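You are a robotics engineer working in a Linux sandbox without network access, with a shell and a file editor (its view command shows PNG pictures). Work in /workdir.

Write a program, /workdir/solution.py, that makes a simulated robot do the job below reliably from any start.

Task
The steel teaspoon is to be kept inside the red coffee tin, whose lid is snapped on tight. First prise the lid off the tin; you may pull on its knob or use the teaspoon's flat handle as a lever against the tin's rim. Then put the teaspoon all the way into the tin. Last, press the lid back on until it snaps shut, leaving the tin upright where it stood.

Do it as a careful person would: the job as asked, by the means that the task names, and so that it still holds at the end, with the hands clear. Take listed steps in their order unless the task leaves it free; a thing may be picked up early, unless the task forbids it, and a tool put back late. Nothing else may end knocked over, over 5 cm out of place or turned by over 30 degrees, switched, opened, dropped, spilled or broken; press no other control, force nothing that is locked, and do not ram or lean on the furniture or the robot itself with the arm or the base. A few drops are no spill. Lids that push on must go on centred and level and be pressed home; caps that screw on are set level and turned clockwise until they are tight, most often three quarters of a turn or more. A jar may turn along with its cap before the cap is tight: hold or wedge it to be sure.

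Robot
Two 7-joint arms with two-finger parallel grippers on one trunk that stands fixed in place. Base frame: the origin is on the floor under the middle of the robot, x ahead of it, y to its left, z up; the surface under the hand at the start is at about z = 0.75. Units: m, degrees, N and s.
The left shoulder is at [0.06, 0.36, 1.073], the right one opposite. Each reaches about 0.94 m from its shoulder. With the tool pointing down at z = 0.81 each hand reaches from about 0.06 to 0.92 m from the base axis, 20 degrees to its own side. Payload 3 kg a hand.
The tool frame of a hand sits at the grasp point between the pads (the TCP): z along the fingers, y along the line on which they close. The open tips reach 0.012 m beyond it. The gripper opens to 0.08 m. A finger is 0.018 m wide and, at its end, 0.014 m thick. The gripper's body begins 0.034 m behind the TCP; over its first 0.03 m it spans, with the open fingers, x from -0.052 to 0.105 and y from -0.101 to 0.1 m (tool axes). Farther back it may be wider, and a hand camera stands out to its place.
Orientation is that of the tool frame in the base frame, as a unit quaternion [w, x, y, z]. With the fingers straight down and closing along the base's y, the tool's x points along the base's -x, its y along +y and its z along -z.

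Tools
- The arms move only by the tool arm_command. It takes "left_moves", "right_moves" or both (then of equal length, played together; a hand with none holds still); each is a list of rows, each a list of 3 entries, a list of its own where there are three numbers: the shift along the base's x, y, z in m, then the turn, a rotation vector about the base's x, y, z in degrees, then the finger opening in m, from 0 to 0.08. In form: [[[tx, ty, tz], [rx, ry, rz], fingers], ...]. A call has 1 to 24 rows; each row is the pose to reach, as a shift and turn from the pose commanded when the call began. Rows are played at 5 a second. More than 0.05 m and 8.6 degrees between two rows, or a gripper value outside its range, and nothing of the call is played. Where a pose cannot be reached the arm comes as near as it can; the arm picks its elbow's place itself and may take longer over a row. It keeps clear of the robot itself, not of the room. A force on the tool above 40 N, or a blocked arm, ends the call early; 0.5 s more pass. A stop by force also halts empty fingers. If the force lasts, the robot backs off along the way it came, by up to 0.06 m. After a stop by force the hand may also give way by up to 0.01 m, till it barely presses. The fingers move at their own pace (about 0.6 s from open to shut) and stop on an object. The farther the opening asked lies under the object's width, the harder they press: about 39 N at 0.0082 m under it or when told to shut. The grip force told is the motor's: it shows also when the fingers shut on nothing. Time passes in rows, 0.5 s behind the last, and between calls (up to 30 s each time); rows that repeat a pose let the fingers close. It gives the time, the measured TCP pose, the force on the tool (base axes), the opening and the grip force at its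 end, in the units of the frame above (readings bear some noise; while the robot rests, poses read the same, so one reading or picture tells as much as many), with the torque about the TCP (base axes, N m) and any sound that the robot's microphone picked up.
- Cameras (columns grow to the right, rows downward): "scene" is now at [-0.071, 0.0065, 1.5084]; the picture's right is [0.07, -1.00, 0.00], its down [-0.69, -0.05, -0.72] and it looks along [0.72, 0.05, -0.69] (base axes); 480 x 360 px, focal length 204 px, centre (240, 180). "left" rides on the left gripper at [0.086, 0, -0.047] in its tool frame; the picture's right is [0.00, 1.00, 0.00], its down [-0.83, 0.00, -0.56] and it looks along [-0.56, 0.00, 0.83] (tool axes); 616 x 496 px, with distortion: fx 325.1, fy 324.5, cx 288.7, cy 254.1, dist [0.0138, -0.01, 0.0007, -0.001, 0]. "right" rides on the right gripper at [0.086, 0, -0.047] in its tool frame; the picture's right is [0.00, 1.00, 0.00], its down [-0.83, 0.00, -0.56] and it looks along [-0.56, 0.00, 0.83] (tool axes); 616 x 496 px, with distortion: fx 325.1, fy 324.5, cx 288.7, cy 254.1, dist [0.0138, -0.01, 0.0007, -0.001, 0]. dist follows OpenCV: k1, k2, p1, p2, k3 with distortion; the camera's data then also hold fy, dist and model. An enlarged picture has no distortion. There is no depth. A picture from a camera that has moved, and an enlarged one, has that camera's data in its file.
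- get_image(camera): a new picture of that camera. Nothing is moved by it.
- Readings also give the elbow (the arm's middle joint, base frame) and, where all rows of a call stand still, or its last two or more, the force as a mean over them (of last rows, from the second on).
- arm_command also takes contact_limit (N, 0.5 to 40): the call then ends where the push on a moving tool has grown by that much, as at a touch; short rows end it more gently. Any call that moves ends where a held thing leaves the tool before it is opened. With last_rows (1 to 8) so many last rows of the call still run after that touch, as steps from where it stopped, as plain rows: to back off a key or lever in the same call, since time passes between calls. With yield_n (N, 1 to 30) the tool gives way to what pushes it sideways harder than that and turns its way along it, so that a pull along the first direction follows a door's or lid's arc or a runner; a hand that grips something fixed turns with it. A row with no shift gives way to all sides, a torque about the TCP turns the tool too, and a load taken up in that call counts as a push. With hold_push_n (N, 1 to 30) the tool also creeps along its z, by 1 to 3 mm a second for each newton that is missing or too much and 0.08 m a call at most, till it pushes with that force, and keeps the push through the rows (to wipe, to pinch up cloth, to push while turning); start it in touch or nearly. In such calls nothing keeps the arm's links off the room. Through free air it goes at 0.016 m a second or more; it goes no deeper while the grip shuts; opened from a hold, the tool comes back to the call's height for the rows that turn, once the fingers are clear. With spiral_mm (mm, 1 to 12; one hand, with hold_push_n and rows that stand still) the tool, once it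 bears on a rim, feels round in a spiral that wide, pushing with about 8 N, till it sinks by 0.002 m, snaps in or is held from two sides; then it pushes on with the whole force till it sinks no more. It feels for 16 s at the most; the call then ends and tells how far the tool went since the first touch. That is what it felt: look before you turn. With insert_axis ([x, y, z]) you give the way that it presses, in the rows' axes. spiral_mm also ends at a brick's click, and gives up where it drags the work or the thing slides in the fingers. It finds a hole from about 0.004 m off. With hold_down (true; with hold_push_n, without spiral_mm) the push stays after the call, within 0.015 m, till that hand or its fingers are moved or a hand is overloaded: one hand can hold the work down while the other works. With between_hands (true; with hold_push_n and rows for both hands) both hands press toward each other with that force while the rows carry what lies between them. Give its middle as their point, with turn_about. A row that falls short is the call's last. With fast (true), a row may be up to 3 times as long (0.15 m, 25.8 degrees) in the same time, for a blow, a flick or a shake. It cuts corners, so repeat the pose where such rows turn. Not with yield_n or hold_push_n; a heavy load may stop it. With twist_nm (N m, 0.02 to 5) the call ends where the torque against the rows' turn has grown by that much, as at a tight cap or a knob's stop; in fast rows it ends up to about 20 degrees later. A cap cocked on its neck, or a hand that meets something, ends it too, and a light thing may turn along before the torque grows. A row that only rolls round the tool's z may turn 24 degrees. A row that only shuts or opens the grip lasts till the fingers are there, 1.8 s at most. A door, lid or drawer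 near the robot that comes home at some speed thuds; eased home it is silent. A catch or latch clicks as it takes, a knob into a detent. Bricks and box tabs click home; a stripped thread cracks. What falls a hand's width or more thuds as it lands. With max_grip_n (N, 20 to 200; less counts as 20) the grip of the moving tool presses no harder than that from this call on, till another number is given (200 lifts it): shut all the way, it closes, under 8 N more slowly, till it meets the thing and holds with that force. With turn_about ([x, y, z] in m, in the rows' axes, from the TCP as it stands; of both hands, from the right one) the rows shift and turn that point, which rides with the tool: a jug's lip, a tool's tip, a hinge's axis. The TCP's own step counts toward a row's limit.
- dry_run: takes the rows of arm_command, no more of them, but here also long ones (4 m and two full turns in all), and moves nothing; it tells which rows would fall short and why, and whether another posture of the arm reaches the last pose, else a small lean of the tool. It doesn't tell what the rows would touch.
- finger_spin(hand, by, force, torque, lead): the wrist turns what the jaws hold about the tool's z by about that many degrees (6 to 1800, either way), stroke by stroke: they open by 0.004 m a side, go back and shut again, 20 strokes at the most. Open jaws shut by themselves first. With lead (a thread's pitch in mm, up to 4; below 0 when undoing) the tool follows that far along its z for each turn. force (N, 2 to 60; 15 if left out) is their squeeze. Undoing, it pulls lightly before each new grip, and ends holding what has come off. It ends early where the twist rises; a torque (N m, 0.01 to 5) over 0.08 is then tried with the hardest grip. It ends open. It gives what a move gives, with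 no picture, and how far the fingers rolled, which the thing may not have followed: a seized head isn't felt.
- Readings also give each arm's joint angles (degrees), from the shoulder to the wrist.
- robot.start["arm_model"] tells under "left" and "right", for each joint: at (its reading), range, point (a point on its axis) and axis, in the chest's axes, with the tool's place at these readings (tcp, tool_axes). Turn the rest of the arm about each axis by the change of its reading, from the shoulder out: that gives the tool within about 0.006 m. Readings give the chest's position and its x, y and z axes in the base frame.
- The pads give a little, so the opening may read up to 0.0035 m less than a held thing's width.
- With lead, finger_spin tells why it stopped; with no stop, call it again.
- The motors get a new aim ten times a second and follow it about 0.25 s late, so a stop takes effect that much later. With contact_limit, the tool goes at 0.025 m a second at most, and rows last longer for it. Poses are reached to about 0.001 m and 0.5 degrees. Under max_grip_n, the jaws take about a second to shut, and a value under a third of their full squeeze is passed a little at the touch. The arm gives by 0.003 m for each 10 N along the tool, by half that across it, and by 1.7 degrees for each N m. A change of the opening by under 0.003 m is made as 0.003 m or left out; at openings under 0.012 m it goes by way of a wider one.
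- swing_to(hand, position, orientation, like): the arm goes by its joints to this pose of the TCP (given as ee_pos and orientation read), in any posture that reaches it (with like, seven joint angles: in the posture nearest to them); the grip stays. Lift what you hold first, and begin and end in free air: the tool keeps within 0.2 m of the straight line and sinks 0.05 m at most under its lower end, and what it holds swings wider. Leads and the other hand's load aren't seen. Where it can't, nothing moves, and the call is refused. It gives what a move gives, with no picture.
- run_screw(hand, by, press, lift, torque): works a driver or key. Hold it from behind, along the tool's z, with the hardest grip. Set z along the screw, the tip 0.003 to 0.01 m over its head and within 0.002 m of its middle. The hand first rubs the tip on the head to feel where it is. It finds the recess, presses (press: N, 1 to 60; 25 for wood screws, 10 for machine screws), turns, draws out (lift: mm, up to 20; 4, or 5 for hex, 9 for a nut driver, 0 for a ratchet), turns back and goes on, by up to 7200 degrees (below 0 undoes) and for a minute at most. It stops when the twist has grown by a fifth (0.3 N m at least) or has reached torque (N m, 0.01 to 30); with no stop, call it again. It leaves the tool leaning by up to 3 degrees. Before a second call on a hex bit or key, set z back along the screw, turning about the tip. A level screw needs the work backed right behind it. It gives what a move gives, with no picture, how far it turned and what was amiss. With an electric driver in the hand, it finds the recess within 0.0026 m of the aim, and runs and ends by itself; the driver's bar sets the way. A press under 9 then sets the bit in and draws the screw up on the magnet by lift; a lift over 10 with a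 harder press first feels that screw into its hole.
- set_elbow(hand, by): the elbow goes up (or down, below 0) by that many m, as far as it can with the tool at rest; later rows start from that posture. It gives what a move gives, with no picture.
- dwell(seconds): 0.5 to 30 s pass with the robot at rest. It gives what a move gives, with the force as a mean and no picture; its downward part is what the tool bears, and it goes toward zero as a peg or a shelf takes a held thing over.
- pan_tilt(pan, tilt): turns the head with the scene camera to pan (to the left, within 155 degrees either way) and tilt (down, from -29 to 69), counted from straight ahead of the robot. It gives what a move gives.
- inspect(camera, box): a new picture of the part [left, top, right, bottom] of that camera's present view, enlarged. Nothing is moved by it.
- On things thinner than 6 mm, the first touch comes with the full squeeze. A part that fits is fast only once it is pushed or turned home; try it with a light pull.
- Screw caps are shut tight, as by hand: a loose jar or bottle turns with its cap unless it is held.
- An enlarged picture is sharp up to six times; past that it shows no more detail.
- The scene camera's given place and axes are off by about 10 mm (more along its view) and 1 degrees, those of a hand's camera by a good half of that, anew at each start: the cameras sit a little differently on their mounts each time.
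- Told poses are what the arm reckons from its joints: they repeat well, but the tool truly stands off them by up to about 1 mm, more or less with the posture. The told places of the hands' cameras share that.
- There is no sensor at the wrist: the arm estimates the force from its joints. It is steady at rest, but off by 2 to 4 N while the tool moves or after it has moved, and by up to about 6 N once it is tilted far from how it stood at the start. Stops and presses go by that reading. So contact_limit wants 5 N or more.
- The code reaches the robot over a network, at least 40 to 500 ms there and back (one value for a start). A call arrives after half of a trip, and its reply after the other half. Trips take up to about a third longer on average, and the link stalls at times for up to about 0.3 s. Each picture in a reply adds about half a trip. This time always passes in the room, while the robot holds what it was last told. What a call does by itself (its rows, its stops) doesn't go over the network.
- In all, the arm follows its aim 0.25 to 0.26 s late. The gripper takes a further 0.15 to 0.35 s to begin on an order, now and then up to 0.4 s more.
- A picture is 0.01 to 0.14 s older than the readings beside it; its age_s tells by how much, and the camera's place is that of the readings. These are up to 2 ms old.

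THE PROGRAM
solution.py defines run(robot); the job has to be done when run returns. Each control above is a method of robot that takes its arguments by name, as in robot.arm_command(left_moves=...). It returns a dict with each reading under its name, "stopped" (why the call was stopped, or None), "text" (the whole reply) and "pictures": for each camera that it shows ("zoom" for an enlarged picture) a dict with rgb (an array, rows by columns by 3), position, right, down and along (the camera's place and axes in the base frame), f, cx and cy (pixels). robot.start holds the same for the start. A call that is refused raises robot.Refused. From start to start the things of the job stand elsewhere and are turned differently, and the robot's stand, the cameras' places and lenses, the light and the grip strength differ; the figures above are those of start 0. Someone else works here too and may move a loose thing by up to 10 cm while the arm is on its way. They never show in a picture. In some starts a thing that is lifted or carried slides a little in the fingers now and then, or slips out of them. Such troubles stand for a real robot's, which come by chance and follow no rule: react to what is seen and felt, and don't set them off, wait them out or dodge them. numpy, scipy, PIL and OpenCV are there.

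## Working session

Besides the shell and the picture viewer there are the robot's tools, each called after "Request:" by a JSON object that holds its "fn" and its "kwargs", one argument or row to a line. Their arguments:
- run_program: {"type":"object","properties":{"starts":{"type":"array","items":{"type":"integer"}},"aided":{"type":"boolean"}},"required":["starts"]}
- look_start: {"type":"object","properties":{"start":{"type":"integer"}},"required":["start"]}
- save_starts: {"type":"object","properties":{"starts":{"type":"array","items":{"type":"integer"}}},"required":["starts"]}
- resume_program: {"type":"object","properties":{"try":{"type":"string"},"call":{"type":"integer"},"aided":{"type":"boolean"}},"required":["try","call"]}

Start 0 reads:
clock: 0.0
left_ee_pos: [0.4674, 0.2532, 1.1068]
left_orientation: [0.001, 0.0, 1.0, 0.0]
left_contact_force: [0.0, 0.0, 0.0]
left_moment: [0.0, 0.0, 0.0]
left_grip_width: 0.08
left_grip_force: 0.1
left_joint angles: [5.4, -23.9, 8.4, 137.8, 3.7, 65.9, 11.5]
left_elbow: [0.0059, 0.353, 1.3951]
right_ee_pos: [0.5353, -0.1488, 1.1149]
right_orientation: [0.0, 0.001, 1.0, 0.0]
right_contact_force: [0.0, 0.0, 0.0]
right_moment: [0.0, 0.0, 0.0]
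right_grip_width: 0.08
right_grip_force: 0.0
right_joint angles: [18.2, -6.5, 5.6, 119.5, 0.7, 66.9, 23.5]
right_elbow: [0.1008, -0.338, 1.3959]
chest position: [0.0001, 0.0001, 1.073]
chest axes: [[1.0, -0.0004, 0.0], [0.0004, 1.0, 0.0], [0.0, 0.0, 1.0]]
head pan, tilt: [4.0, 43.7]
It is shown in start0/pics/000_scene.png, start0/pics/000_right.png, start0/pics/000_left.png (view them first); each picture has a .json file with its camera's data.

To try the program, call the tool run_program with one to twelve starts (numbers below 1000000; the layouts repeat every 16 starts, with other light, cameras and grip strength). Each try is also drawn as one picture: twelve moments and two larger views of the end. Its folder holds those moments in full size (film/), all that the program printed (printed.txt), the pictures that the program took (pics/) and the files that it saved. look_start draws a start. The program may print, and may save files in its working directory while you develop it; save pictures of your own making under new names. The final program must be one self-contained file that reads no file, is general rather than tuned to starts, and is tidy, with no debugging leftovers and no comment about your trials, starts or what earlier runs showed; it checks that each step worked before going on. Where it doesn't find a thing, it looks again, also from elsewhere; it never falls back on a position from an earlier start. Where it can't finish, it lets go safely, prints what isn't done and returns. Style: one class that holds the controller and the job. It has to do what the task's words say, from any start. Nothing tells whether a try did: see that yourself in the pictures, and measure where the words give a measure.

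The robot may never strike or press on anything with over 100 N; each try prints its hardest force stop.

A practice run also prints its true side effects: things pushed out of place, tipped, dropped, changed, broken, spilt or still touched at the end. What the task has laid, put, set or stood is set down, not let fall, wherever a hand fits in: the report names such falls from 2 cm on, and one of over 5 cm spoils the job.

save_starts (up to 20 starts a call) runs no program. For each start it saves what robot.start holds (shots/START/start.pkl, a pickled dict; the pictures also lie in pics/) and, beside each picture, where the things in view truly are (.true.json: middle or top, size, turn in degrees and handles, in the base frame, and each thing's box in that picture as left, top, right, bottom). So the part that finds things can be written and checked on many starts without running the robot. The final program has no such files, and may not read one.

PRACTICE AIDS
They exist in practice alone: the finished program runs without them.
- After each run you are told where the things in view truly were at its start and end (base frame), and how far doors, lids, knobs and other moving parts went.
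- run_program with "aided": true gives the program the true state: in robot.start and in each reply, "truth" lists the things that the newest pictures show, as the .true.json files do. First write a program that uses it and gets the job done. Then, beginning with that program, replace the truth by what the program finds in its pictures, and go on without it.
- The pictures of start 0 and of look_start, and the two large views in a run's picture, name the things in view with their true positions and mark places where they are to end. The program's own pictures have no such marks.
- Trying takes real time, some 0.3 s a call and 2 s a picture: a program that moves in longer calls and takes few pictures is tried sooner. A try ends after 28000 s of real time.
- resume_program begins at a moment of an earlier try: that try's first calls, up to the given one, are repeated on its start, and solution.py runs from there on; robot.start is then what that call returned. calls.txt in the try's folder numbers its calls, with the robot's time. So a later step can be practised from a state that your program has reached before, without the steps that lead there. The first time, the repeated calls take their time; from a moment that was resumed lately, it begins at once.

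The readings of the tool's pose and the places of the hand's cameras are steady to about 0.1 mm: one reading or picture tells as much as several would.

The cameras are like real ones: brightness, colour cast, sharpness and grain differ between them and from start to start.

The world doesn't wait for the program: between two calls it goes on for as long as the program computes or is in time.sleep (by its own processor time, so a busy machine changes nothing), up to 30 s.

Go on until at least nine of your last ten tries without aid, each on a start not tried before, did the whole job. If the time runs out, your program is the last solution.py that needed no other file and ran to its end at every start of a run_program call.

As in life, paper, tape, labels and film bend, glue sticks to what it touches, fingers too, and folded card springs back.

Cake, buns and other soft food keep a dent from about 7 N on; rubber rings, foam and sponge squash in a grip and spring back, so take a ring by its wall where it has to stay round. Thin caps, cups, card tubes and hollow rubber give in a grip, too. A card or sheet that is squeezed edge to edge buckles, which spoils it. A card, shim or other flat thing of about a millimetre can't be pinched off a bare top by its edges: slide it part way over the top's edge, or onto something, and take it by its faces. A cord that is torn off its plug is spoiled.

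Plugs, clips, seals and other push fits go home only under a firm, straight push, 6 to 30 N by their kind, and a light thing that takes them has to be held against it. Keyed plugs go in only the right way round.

```bash
cd /workdir; ls -laR . | head -50; cat start0/pics/*.json; nproc; free -g; python3 -c "import cv2, scipy, numpy; print(cv2.__version__, scipy.__version__, numpy.__version__)"
```

```text
.:
total 16
drwxr-xr-x  4 agent agent 4096 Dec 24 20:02 .
drwxr-xr-x 22 root  root  4096 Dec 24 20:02 ..
drwxr-xr-x  2 agent agent 4096 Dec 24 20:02 pics
drwxr-xr-x  3 agent agent 4096 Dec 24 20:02 start0

./pics:
total 8
drwxr-xr-x 2 agent agent 4096 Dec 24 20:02 .
drwxr-xr-x 4 agent agent 4096 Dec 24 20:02 ..

./start0:
total 12
drwxr-xr-x 3 agent agent 4096 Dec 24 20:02 .
drwxr-xr-x 4 agent agent 4096 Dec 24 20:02 ..
drwxr-xr-x 2 agent agent 4096 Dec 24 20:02 pics

./start0/pics:
total 1080
drwxr-xr-x 2 agent agent   4096 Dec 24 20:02 .
drwxr-xr-x 3 agent agent   4096 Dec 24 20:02 ..
-rw-r--r-- 1 agent agent    273 Jan  1  1970 000_left.json
-rw-r--r-- 1 agent agent 390410 Jan  1  1970 000_left.png
-rw-r--r-- 1 agent agent    273 Jan  1  1970 000_right.json
-rw-r--r-- 1 agent agent 409804 Jan  1  1970 000_right.png
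-rw-r--r-- 1 agent agent    196 Jan  1  1970 000_scene.json
-rw-r--r-- 1 agent agent 275700 Jan  1  1970 000_scene.png
{"position": [0.3804, 0.2535, 1.1552], "right": [0.0015, 1.0, -0.0007], "down": [0.8262, -0.0009, 0.5634], "along": [0.5634, -0.0013, -0.8262], "f": 325.1, "cx": 288.7, "cy": 254.1, "fy": 324.5, "dist": [0.0138, -0.01, 0.0007, -0.001, 0], "model": "radial", "age_s": 0.046}{"position": [0.4488, -0.1483, 1.1615], "right": [0.0025, 1.0, -0.0001], "down": [0.8269, -0.002, 0.5625], "along": [0.5625, -0.0015, -0.8269], "f": 325.1, "cx": 288.7, "cy": 254.1, "fy": 324.5, "dist": [0.0138, -0.01, 0.0007, -0.001, 0], "model": "radial", "age_s": 0.026}{"position": [-0.071, 0.0065, 1.5084], "right": [0.0692, -0.9976, 0.0], "down": [-0.6897, -0.0479, -0.7225], "along": [0.7207, 0.05, -0.6914], "f": 203.7, "cx": 240.0, "cy": 180.0, "age_s": 0.032}2
               total        used        free      shared  buff/cache   available
Mem:               3           0           3           0           0           3
Swap:              0           0           0
4.12.0 1.16.1 2.3.5
```

View /workdir/start0/pics/000_scene.png

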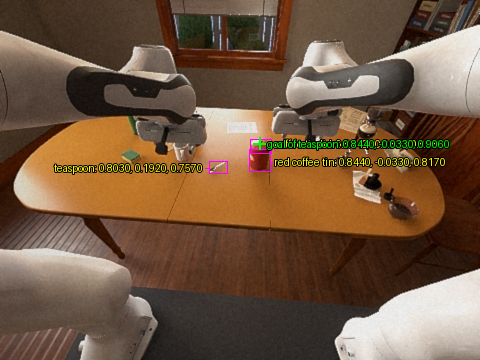

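View /workdir/start0/pics/000_right.png

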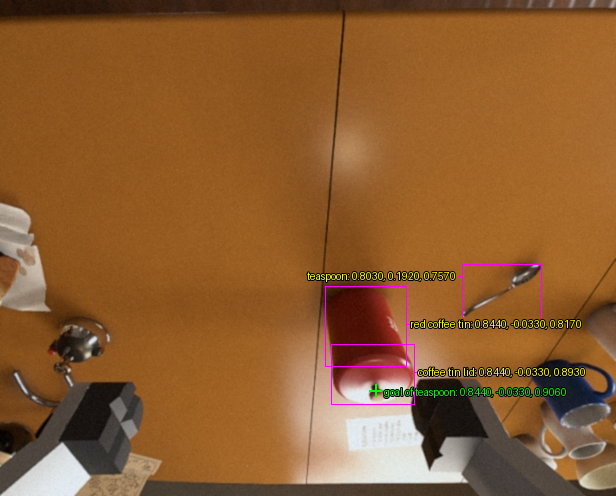

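View /workdir/start0/pics/000_left.png

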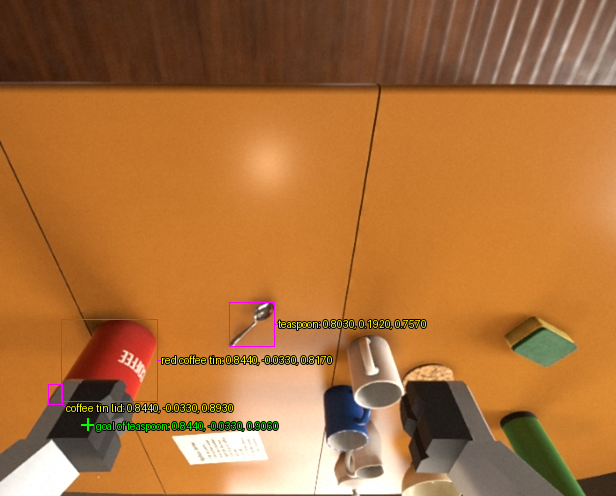

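Request:
{"fn": "save_starts", "kwargs": {
  "starts": [0,1,2,3,4,5,6,7,8,9,10,11,12,13,14,15]
}}

```text
shots/0: start.pkl, pics/000_scene.true.json, pics/000_right.true.json, pics/000_left.true.json
shots/1: start.pkl, pics/000_scene.true.json, pics/000_right.true.json, pics/000_left.true.json
shots/2: start.pkl, pics/000_scene.true.json, pics/000_right.true.json, pics/000_left.true.json
shots/3: start.pkl, pics/000_scene.true.json, pics/000_right.true.json, pics/000_left.true.json
shots/4: start.pkl, pics/000_scene.true.json, pics/000_right.true.json, pics/000_left.true.json
shots/5: start.pkl, pics/000_scene.true.json, pics/000_right.true.json, pics/000_left.true.json
shots/6: start.pkl, pics/000_scene.true.json, pics/000_right.true.json, pics/000_left.true.json
shots/7: start.pkl, pics/000_scene.true.json, pics/000_right.true.json, pics/000_left.true.json
shots/8: start.pkl, pics/000_scene.true.json, pics/000_right.true.json, pics/000_left.true.json
shots/9: start.pkl, pics/000_scene.true.json, pics/000_right.true.json, pics/000_left.true.json
shots/10: start.pkl, pics/000_scene.true.json, pics/000_right.true.json, pics/000_left.true.json
shots/11: start.pkl, pics/000_scene.true.json, pics/000_right.true.json, pics/000_left.true.json
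shots/12: start.pkl, pics/000_scene.true.json, pics/000_right.true.json, pics/000_left.true.json
shots/13: start.pkl, pics/000_scene.true.json, pics/000_right.true.json, pics/000_left.true.json
shots/14: start.pkl, pics/000_scene.true.json, pics/000_right.true.json, pics/000_left.true.json
shots/15: start.pkl, pics/000_scene.true.json, pics/000_right.true.json, pics/000_left.true.json
```

```bash
cd /workdir; ls shots/0 shots/0/pics; cat shots/0/pics/*.true.json; echo; python3 -c "
import pickle
s=pickle.load(open('shots/0/start.pkl','rb'))
for k,v in s.items():
    if k=='pictures':
        for c,p in v.items():
            print(c,{kk:(vv.shape if hasattr(vv,'shape') and kk=='rgb' else vv) for kk,vv in p.items()})
    else: print(k,repr(v))
"
```

```text
shots/0:
pics
start.pkl

shots/0/pics:
000_left.json
000_left.png
000_left.true.json
000_right.json
000_right.png
000_right.true.json
000_scene.json
000_scene.png
000_scene.true.json
{"time_s": 0.0, "things": [{"name": "red coffee tin", "centre": [0.844, -0.033, 0.817], "size": [0.106, 0.106, 0.135], "yaw": -160.0, "tilt": 0, "foot_top_z": [0.75, 0.885], "box": [61, 319, 157, 401]}, {"name": "teaspoon", "centre": [0.803, 0.192, 0.757], "size": [0.14, 0.029, 0.014], "yaw": 145.0, "tilt": 0, "foot_top_z": [0.75, 0.764], "handles": [[0.819, 0.181, 0.757]], "box": [229, 302, 274, 346]}, {"name": "coffee tin lid", "centre": [0.844, -0.033, 0.893], "size": [0.112, 0.112, 0.044], "yaw": -160.0, "tilt": 0, "foot_top_z": [0.871, 0.915], "handles": [[0.844, -0.033, 0.91]], "box": [48, 384, 62, 404]}]}{"time_s": 0.0, "things": [{"name": "red coffee tin", "centre": [0.844, -0.033, 0.817], "size": [0.106, 0.106, 0.135], "yaw": -160.0, "tilt": 0, "foot_top_z": [0.75, 0.885], "box": [325, 286, 406, 366]}, {"name": "teaspoon", "centre":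 [0.803, 0.192, 0.757], "size": [0.14, 0.029, 0.014], "yaw": 145.0, "tilt": 0, "foot_top_z": [0.75, 0.764], "handles": [[0.819, 0.181, 0.757]], "box": [462, 264, 541, 317]}, {"name": "coffee tin lid", "centre": [0.844, -0.033, 0.893], "size": [0.112, 0.112, 0.044], "yaw": -160.0, "tilt": 0, "foot_top_z": [0.871, 0.915], "handles": [[0.844, -0.033, 0.91]], "box": [331, 344, 414, 404]}]}{"time_s": 0.0, "things": [{"name": "red coffee tin", "centre": [0.844, -0.033, 0.817], "size": [0.106, 0.106, 0.135], "yaw": -160.0, "tilt": 0, "foot_top_z": [0.75, 0.885], "box": [249, 149, 270, 171]}, {"name": "teaspoon", "centre": [0.803, 0.192, 0.757], "size": [0.14, 0.029, 0.014], "yaw": 145.0, "tilt": 0, "foot_top_z": [0.75, 0.764], "handles": [[0.819, 0.181, 0.757]], "box": [209, 161, 227, 173]}, {"name": "coffee tin lid", "centre": [0.844, -0.033, 0.893], "size": [0.112, 0.112, 0.044], "yaw": -160.0, "tilt": 0, "foot_top_z": [0.871, 0.915], "handles": [[0.844, -0.033, 0.91]], "box": [250, 139, 271, 153]}]}
stopped None
text 'clock: 0.0\nleft_ee_pos: [0.4674, 0.2532, 1.1068]\nleft_orientation: [0.001, 0.0, 1.0, 0.0]\nleft_contact_force: [0.0, 0.0, 0.0]\nleft_moment: [0.0, 0.0, 0.0]\nleft_grip_width: 0.08\nleft_grip_force: 0.1\nleft_joint angles: [5.4, -23.9, 8.4, 137.8, 3.7, 65.9, 11.5]\nleft_elbow: [0.0059, 0.353, 1.3951]\nright_ee_pos: [0.5353, -0.1488, 1.1149]\nright_orientation: [0.0, 0.001, 1.0, 0.0]\nright_contact_force: [0.0, 0.0, 0.0]\nright_moment: [0.0, 0.0, 0.0]\nright_grip_width: 0.08\nright_grip_force: 0.0\nright_joint angles: [18.2, -6.5, 5.6, 119.5, 0.7, 66.9, 23.5]\nright_elbow: [0.1008, -0.338, 1.3959]\nchest position: [0.0001, 0.0001, 1.073]\nchest axes: [[1.0, -0.0004, 0.0], [0.0004, 1.0, 0.0], [0.0, 0.0, 1.0]]\nhead pan, tilt: [4.0, 43.7]'
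clock 0.0
left_ee_pos [0.4674, 0.2532, 1.1068]
left_orientation [0.001, 0.0, 1.0, 0.0]
left_contact_force [0.0, 0.0, 0.0]
left_moment [0.0, 0.0, 0.0]
left_grip_width 0.08
left_grip_force 0.1
left_joint angles [5.4, -23.9, 8.4, 137.8, 3.7, 65.9, 11.5]
left_elbow [0.0059, 0.353, 1.3951]
right_ee_pos [0.5353, -0.1488, 1.1149]
right_orientation [0.0, 0.001, 1.0, 0.0]
right_contact_force [0.0, 0.0, 0.0]
right_moment [0.0, 0.0, 0.0]
right_grip_width 0.08
right_grip_force 0.0
right_joint angles [18.2, -6.5, 5.6, 119.5, 0.7, 66.9, 23.5]
right_elbow [0.1008, -0.338, 1.3959]
chest position [0.0001, 0.0001, 1.073]
chest axes [[1.0, -0.0004, 0.0], [0.0004, 1.0, 0.0], [0.0, 0.0, 1.0]]
head pan, tilt [4.0, 43.7]
scene {'position': array([-0.071 ,  0.0065,  1.5084]), 'right': array([ 0.0692, -0.9976,  0.    ]), 'down': array([-0.6897, -0.0479, -0.7225]), 'along': array([ 0.7207,  0.05  , -0.6914]), 'f': 203.7, 'cx': 240.0, 'cy': 180.0, 'age_s': 0.032, 'rgb': (360, 480, 3)}
right {'position': array([ 0.4488, -0.1483,  1.1615]), 'right': array([ 2.5e-03,  1.0e+00, -1.0e-04]), 'down': array([ 0.8269, -0.002 ,  0.5625]), 'along': array([ 0.5625, -0.0015, -0.8269]), 'f': 325.1, 'cx': 288.7, 'cy': 254.1, 'fy': 324.5, 'dist': array([ 0.0138, -0.01  ,  0.0007, -0.001 ,  0.    ]), 'model': 'radial', 'age_s': 0.026, 'rgb': (496, 616, 3)}
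left {'position': array([0.3804, 0.2535, 1.1552]), 'right': array([ 1.5e-03,  1.0e+00, -7.0e-04]), 'down': array([ 0.8262, -0.0009,  0.5634]), 'along': array([ 0.5634, -0.0013, -0.8262]), 'f': 325.1, 'cx': 288.7, 'cy': 254.1, 'fy': 324.5, 'dist': array([ 0.0138, -0.01  ,  0.0007, -0.001 ,  0.    ]), 'model': 'radial', 'age_s': 0.046, 'rgb': (496, 616, 3)}
arm_model {'left': {'at': [5.43, -23.93, 8.35, 137.82, 3.71, 65.87, 11.54], 'range': [[-164.0, 164.0], [-99.0, 99.0], [-164.0, 164.0], [6.0, 174.0], [-164.0, 164.0], [-33.0, 179.0], [-209.0, 119.0]], 'point': [[0.06, 0.36, 0.0], [0.06, 0.36, 0.0], [-0.0676, 0.3721, 0.2888], [0.0055, 0.3531, 0.3219], [0.3809, 0.2709, 0.2405], [0.3809, 0.2709, 0.2405], [0.4672, 0.2533, 0.1336]], 'axis': [[0.0, 0.0, -1.0], [0.0946, 0.9955, 0.0], [0.4038, -0.0384, -0.914], [0.2258, 0.9724, 0.0589], [-0.8945, 0.183, 0.4078], [0.2003, 0.9797, -0.0001], [-0.001, 0.0003, 1.0]], 'slides': [False, False, False, False, False, False, False], 'tcp': [0.4673, 0.2532, 0.0336], 'tool_axes': [[-1.0, 0.0003, -0.001], [0.0003, 1.0, -0.0003], [0.001, -0.0003, -1.0]]}, 'right': {'at': [18.19, -6.51, 5.58, 119.54, 0.71, 66.93, 23.49], 'range': [[-164.0, 164.0], [-99.0, 99.0], [-164.0, 164.0], [6.0, 174.0], [-164.0, 164.0], [-33.0, 179.0], [-209.0, 119.0]], 'point': [[0.06, -0.36, 0.0], [0.06, -0.36, 0.0], [0.026, -0.3712, 0.314], [0.101, -0.3381, 0.3233], [0.4544, -0.1837, 0.2488], [0.4544, -0.1837, 0.2488], [0.5351, -0.1486, 0.1418]], 'axis': [[0.0, 0.0, 1.0], [-0.3121, 0.95, 0.0], [-0.1076, -0.0354, 0.9936], [-0.4024, 0.9154, -0.011], [0.8441, 0.3663, -0.3917], [-0.398, 0.9174, 0.0003], [0.0001, 0.0004, -1.0]], 'slides': [False, False, False, False, False, False, False], 'tcp': [0.5351, -0.1486, 0.0418], 'tool_axes': [[-1.0, 0.0008, -0.0001], [0.0008, 1.0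, 0.0004], [0.0001, 0.0004, -1.0]]}}
```

```bash
cd /workdir; python3 -c "
import json,glob,pickle
for i in range(16):
    seen={}
    for c in ['scene','left','right']:
        t=json.load(open(f'shots/{i}/pics/000_{c}.true.json'))
        for o in (t if isinstance(t,list) else t.get('things',t)):
            seen.setdefault(o['name'],{k:v for k,v in o.items() if k not in('box','name')})
    s=pickle.load(open(f'shots/{i}/start.pkl','rb'))
    print(i, s['left_ee_pos'], s['right_ee_pos'], s['chest position'], s['head pan, tilt'])
    for k,v in seen.items(): print('   ',k,v)
"
```

```text
0 [0.4674, 0.2532, 1.1068] [0.5353, -0.1488, 1.1149] [0.0001, 0.0001, 1.073] [4.0, 43.7]
    red coffee tin {'centre': [0.844, -0.033, 0.817], 'size': [0.106, 0.106, 0.135], 'yaw': -160.0, 'tilt': 0, 'foot_top_z': [0.75, 0.885]}
    teaspoon {'centre': [0.803, 0.192, 0.757], 'size': [0.14, 0.029, 0.014], 'yaw': 145.0, 'tilt': 0, 'foot_top_z': [0.75, 0.764], 'handles': [[0.819, 0.181, 0.757]]}
    coffee tin lid {'centre': [0.844, -0.033, 0.893], 'size': [0.112, 0.112, 0.044], 'yaw': -160.0, 'tilt': 0, 'foot_top_z': [0.871, 0.915], 'handles': [[0.844, -0.033, 0.91]]}
1 [0.5348, 0.1003, 1.1529] [0.6183, -0.2936, 1.1306] [0.0001, -0.0, 1.0731] [6.4, 39.4]
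    red coffee tin {'centre': [0.849, -0.125, 0.817], 'size': [0.106, 0.106, 0.135], 'yaw': -160.0, 'tilt': 0, 'foot_top_z': [0.75, 0.885]}
    teaspoon {'centre': [0.579, -0.048, 0.757], 'size': [0.14, 0.029, 0.014], 'yaw': 84.0, 'tilt': 0, 'foot_top_z': [0.75, 0.764], 'handles': [[0.577, -0.068, 0.757]]}
    coffee tin lid {'centre': [0.849, -0.125, 0.893], 'size': [0.112, 0.112, 0.044], 'yaw': -160.0, 'tilt': 0, 'foot_top_z': [0.871, 0.915], 'handles': [[0.849, -0.125, 0.91]]}
2 [0.5038, 0.2119, 1.1993] [0.5399, -0.1542, 1.1076] [0.0001, 0.0, 1.073] [-16.7, 44.8]
    red coffee tin {'centre': [0.77, -0.003, 0.817], 'size': [0.106, 0.106, 0.135], 'yaw': 33.0, 'tilt': 0, 'foot_top_z': [0.75, 0.885]}
    teaspoon {'centre': [0.559, 0.118, 0.757], 'size': [0.14, 0.029, 0.014], 'yaw': 122.0, 'tilt': 0, 'foot_top_z': [0.75, 0.764], 'handles': [[0.57, 0.101, 0.757]]}
    coffee tin lid {'centre': [0.77, -0.003, 0.893], 'size': [0.112, 0.112, 0.044], 'yaw': 33.0, 'tilt': 0, 'foot_top_z': [0.871, 0.915], 'handles': [[0.77, -0.003, 0.91]]}
3 [0.5659, 0.2996, 1.1347] [0.4786, -0.2082, 1.2034] [0.0001, 0.0001, 1.0731] [-5.3, 40.0]
    red coffee tin {'centre': [0.687, -0.034, 0.817], 'size': [0.106, 0.106, 0.135], 'yaw': 179.0, 'tilt': 0, 'foot_top_z': [0.75, 0.885]}
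    teaspoon {'centre': [0.638, 0.092, 0.757], 'size': [0.14, 0.029, 0.014], 'yaw': -22.0, 'tilt': 0, 'foot_top_z': [0.75, 0.764], 'handles': [[0.62, 0.099, 0.757]]}
    coffee tin lid {'centre': [0.687, -0.034, 0.893], 'size': [0.112, 0.112, 0.044], 'yaw': 179.0, 'tilt': 0, 'foot_top_z': [0.871, 0.915], 'handles': [[0.687, -0.034, 0.91]]}
4 [0.5271, 0.211, 1.1751] [0.6136, -0.3126, 1.1171] [-0.0001, 0.0, 1.0729] [11.2, 35.8]
    red coffee tin {'centre': [0.776, -0.119, 0.817], 'size': [0.106, 0.106, 0.135], 'yaw': 176.0, 'tilt': 0, 'foot_top_z': [0.75, 0.885]}
    teaspoon {'centre': [0.591, 0.087, 0.757], 'size': [0.14, 0.029, 0.014], 'yaw': 78.0, 'tilt': 0, 'foot_top_z': [0.75, 0.764], 'handles': [[0.587, 0.068, 0.757]]}
    coffee tin lid {'centre': [0.776, -0.119, 0.893], 'size': [0.112, 0.112, 0.044], 'yaw': 176.0, 'tilt': 0, 'foot_top_z': [0.871, 0.915], 'handles': [[0.776, -0.119, 0.91]]}
5 [0.6314, 0.1881, 1.1283] [0.5128, -0.2279, 1.1088] [0.0002, -0.0001, 1.0729] [-3.7, 42.0]
    red coffee tin {'centre': [0.857, -0.034, 0.817], 'size': [0.106, 0.106, 0.135], 'yaw': -65.0, 'tilt': 0, 'foot_top_z': [0.75, 0.885]}
    teaspoon {'centre': [0.558, 0.044, 0.757], 'size': [0.14, 0.029, 0.014], 'yaw': -99.0, 'tilt': 0, 'foot_top_z': [0.75, 0.764], 'handles': [[0.561, 0.063, 0.757]]}
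    coffee tin lid {'centre': [0.857, -0.034, 0.893], 'size': [0.112, 0.112, 0.044], 'yaw': -65.0, 'tilt': 0, 'foot_top_z': [0.871, 0.915], 'handles': [[0.857, -0.034, 0.91]]}
    mug {'centre': [0.85, 0.35, 0.797], 'size': [0.116, 0.078, 0.095], 'yaw': -160.0, 'tilt': 0, 'foot_top_z': [0.75, 0.845], 'handles': [[0.8, 0.332, 0.805]]}
6 [0.477, 0.246, 1.1125] [0.6121, -0.2385, 1.2] [-0.0001, 0.0002, 1.073] [20.3, 36.1]
    red coffee tin {'centre': [0.821, -0.022, 0.817], 'size': [0.106, 0.106, 0.135], 'yaw': 67.0, 'tilt': 0, 'foot_top_z': [0.75, 0.885]}
    teaspoon {'centre': [0.544, 0.136, 0.757], 'size': [0.14, 0.029, 0.014], 'yaw': 51.0, 'tilt': 0, 'foot_top_z': [0.75, 0.764], 'handles': [[0.532, 0.121, 0.757]]}
    coffee tin lid {'centre': [0.821, -0.022, 0.893], 'size': [0.112, 0.112, 0.044], 'yaw': 67.0, 'tilt': 0, 'foot_top_z': [0.871, 0.915], 'handles': [[0.821, -0.022, 0.91]]}
7 [0.5639, 0.1954, 1.136] [0.4492, -0.2714, 1.1995] [-0.0, -0.0001, 1.0729] [-1.8, 44.7]
    red coffee tin {'centre': [0.674, -0.112, 0.817], 'size': [0.106, 0.106, 0.135], 'yaw': -147.0, 'tilt': 0, 'foot_top_z': [0.75, 0.885]}
    teaspoon {'centre': [0.652, 0.106, 0.757], 'size': [0.14, 0.029, 0.014], 'yaw': 109.0, 'tilt': 0, 'foot_top_z': [0.75, 0.764], 'handles': [[0.658, 0.087, 0.757]]}
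    coffee tin lid {'centre': [0.674, -0.112, 0.893], 'size': [0.112, 0.112, 0.044], 'yaw': -147.0, 'tilt': 0, 'foot_top_z': [0.871, 0.915], 'handles': [[0.674, -0.112, 0.91]]}
8 [0.5576, 0.1441, 1.143] [0.5868, -0.2913, 1.1189] [-0.0, -0.0001, 1.073] [4.6, 46.5]
    red coffee tin {'centre': [0.795, -0.126, 0.817], 'size': [0.106, 0.106, 0.135], 'yaw': 171.0, 'tilt': 0, 'foot_top_z': [0.75, 0.885]}
    teaspoon {'centre': [0.759, 0.201, 0.757], 'size': [0.14, 0.029, 0.014], 'yaw': -53.0, 'tilt': 0, 'foot_top_z': [0.75, 0.764], 'handles': [[0.747, 0.216, 0.757]]}
    coffee tin lid {'centre': [0.795, -0.126, 0.893], 'size': [0.112, 0.112, 0.044], 'yaw': 171.0, 'tilt': 0, 'foot_top_z': [0.871, 0.915], 'handles': [[0.795, -0.126, 0.91]]}
9 [0.5278, 0.1085, 1.1496] [0.627, -0.308, 1.1189] [-0.0001, -0.0, 1.0728] [-7.3, 43.0]
    red coffee tin {'centre': [0.84, -0.155, 0.817], 'size': [0.106, 0.106, 0.135], 'yaw': -179.0, 'tilt': 0, 'foot_top_z': [0.75, 0.885]}
    teaspoon {'centre': [0.625, 0.001, 0.757], 'size': [0.14, 0.029, 0.014], 'yaw': -134.0, 'tilt': 0, 'foot_top_z': [0.75, 0.764], 'handles': [[0.638, 0.015, 0.757]]}
    coffee tin lid {'centre': [0.84, -0.155, 0.893], 'size': [0.112, 0.112, 0.044], 'yaw': -179.0, 'tilt': 0, 'foot_top_z': [0.871, 0.915], 'handles': [[0.84, -0.155, 0.91]]}
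10 [0.5585, 0.1012, 1.1005] [0.4449, -0.2917, 1.1811] [-0.0001, 0.0002, 1.073] [-12.2, 32.2]
    red coffee tin {'centre': [0.819, -0.147, 0.817], 'size': [0.106, 0.106, 0.135], 'yaw': 33.0, 'tilt': 0, 'foot_top_z': [0.75, 0.885]}
    teaspoon {'centre': [0.56, 0.041, 0.757], 'size': [0.14, 0.029, 0.014], 'yaw': -43.0, 'tilt': 0, 'foot_top_z': [0.75, 0.764], 'handles': [[0.546, 0.054, 0.757]]}
    coffee tin lid {'centre': [0.819, -0.147, 0.893], 'size': [0.112, 0.112, 0.044], 'yaw': 33.0, 'tilt': 0, 'foot_top_z': [0.871, 0.915], 'handles': [[0.819, -0.147, 0.91]]}
11 [0.5876, 0.1871, 1.1649] [0.6316, -0.2945, 1.1933] [-0.0001, -0.0002, 1.0731] [-2.5, 48.2]
    red coffee tin {'centre': [0.697, -0.052, 0.817], 'size': [0.106, 0.106, 0.135], 'yaw': -151.0, 'tilt': 0, 'foot_top_z': [0.75, 0.885]}
    teaspoon {'centre': [0.508, 0.042, 0.757], 'size': [0.14, 0.029, 0.014], 'yaw': 123.0, 'tilt': 0, 'foot_top_z': [0.75, 0.764], 'handles': [[0.519, 0.026, 0.757]]}
    coffee tin lid {'centre': [0.697, -0.052, 0.893], 'size': [0.112, 0.112, 0.044], 'yaw': -151.0, 'tilt': 0, 'foot_top_z': [0.871, 0.915], 'handles': [[0.697, -0.052, 0.91]]}
12 [0.6622, 0.1821, 1.1655] [0.5208, -0.277, 1.1333] [0.0001, -0.0001, 1.073] [-14.3, 54.2]
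    red coffee tin {'centre': [0.634, -0.173, 0.817], 'size': [0.106, 0.106, 0.135], 'yaw': 24.0, 'tilt': 0, 'foot_top_z': [0.75, 0.885]}
    teaspoon {'centre': [0.559, 0.148, 0.757], 'size': [0.14, 0.029, 0.014], 'yaw': -34.0, 'tilt': 0, 'foot_top_z': [0.75, 0.764], 'handles': [[0.543, 0.159, 0.757]]}
    coffee tin lid {'centre': [0.634, -0.173, 0.893], 'size': [0.112, 0.112, 0.044], 'yaw': 24.0, 'tilt': 0, 'foot_top_z': [0.871, 0.915], 'handles': [[0.634, -0.173, 0.91]]}
13 [0.4909, 0.1561, 1.2002] [0.5434, -0.2127, 1.1472] [-0.0, -0.0001, 1.0729] [0.9, 40.1]
    red coffee tin {'centre': [0.755, -0.028, 0.817], 'size': [0.106, 0.106, 0.135], 'yaw': 74.0, 'tilt': 0, 'foot_top_z': [0.75, 0.885]}
    teaspoon {'centre': [0.633, 0.073, 0.757], 'size': [0.14, 0.029, 0.014], 'yaw': -91.0, 'tilt': 0, 'foot_top_z': [0.75, 0.764], 'handles': [[0.633, 0.092, 0.757]]}
    coffee tin lid {'centre': [0.755, -0.028, 0.893], 'size': [0.112, 0.112, 0.044], 'yaw': 74.0, 'tilt': 0, 'foot_top_z': [0.871, 0.915], 'handles': [[0.755, -0.028, 0.91]]}
14 [0.5171, 0.215, 1.2001] [0.6338, -0.2743, 1.1537] [-0.0, -0.0, 1.0728] [12.1, 40.5]
    red coffee tin {'centre': [0.758, -0.005, 0.817], 'size': [0.106, 0.106, 0.135], 'yaw': 66.0, 'tilt': 0, 'foot_top_z': [0.75, 0.885]}
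    teaspoon {'centre': [0.698, 0.17, 0.757], 'size': [0.14, 0.029, 0.014], 'yaw': 142.0, 'tilt': 0, 'foot_top_z': [0.75, 0.764], 'handles': [[0.713, 0.158, 0.757]]}
    coffee tin lid {'centre': [0.758, -0.005, 0.893], 'size': [0.112, 0.112, 0.044], 'yaw': 66.0, 'tilt': 0, 'foot_top_z': [0.871, 0.915], 'handles': [[0.758, -0.005, 0.91]]}
15 [0.5437, 0.1078, 1.1946] [0.572, -0.3021, 1.1464] [0.0, 0.0, 1.0729] [-4.1, 35.4]
    red coffee tin {'centre': [0.639, -0.115, 0.817], 'size': [0.106, 0.106, 0.135], 'yaw': 154.0, 'tilt': 0, 'foot_top_z': [0.75, 0.885]}
    teaspoon {'centre': [0.513, 0.065, 0.757], 'size': [0.14, 0.029, 0.014], 'yaw': 96.0, 'tilt': 0, 'foot_top_z': [0.75, 0.764], 'handles': [[0.515, 0.046, 0.757]]}
    coffee tin lid {'centre': [0.639, -0.115, 0.893], 'size': [0.112, 0.112, 0.044], 'yaw': 154.0, 'tilt': 0, 'foot_top_z': [0.871, 0.915], 'handles': [[0.639, -0.115, 0.91]]}
```

```bash
cd /workdir; mkdir -p my; python3 -c "
import pickle, numpy as np, cv2
for g in range(4):
    rows=[]
    for i in range(g*4,g*4+4):
        s=pickle.load(open(f'shots/{i}/start.pkl','rb'))
        p=s['pictures']
        ims=[cv2.resize(p['scene']['rgb'],(661,496)),p['right']['rgb'],p['left']['rgb']]
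        r=np.hstack(ims).copy(); cv2.putText(r,str(i),(10,30),0,1,(255,255,0),2)
        rows.append(r)
    cv2.imwrite(f'my/sheet{g}.png',np.vstack(rows)[...,::-1])
"
```

```text
(no output)
```

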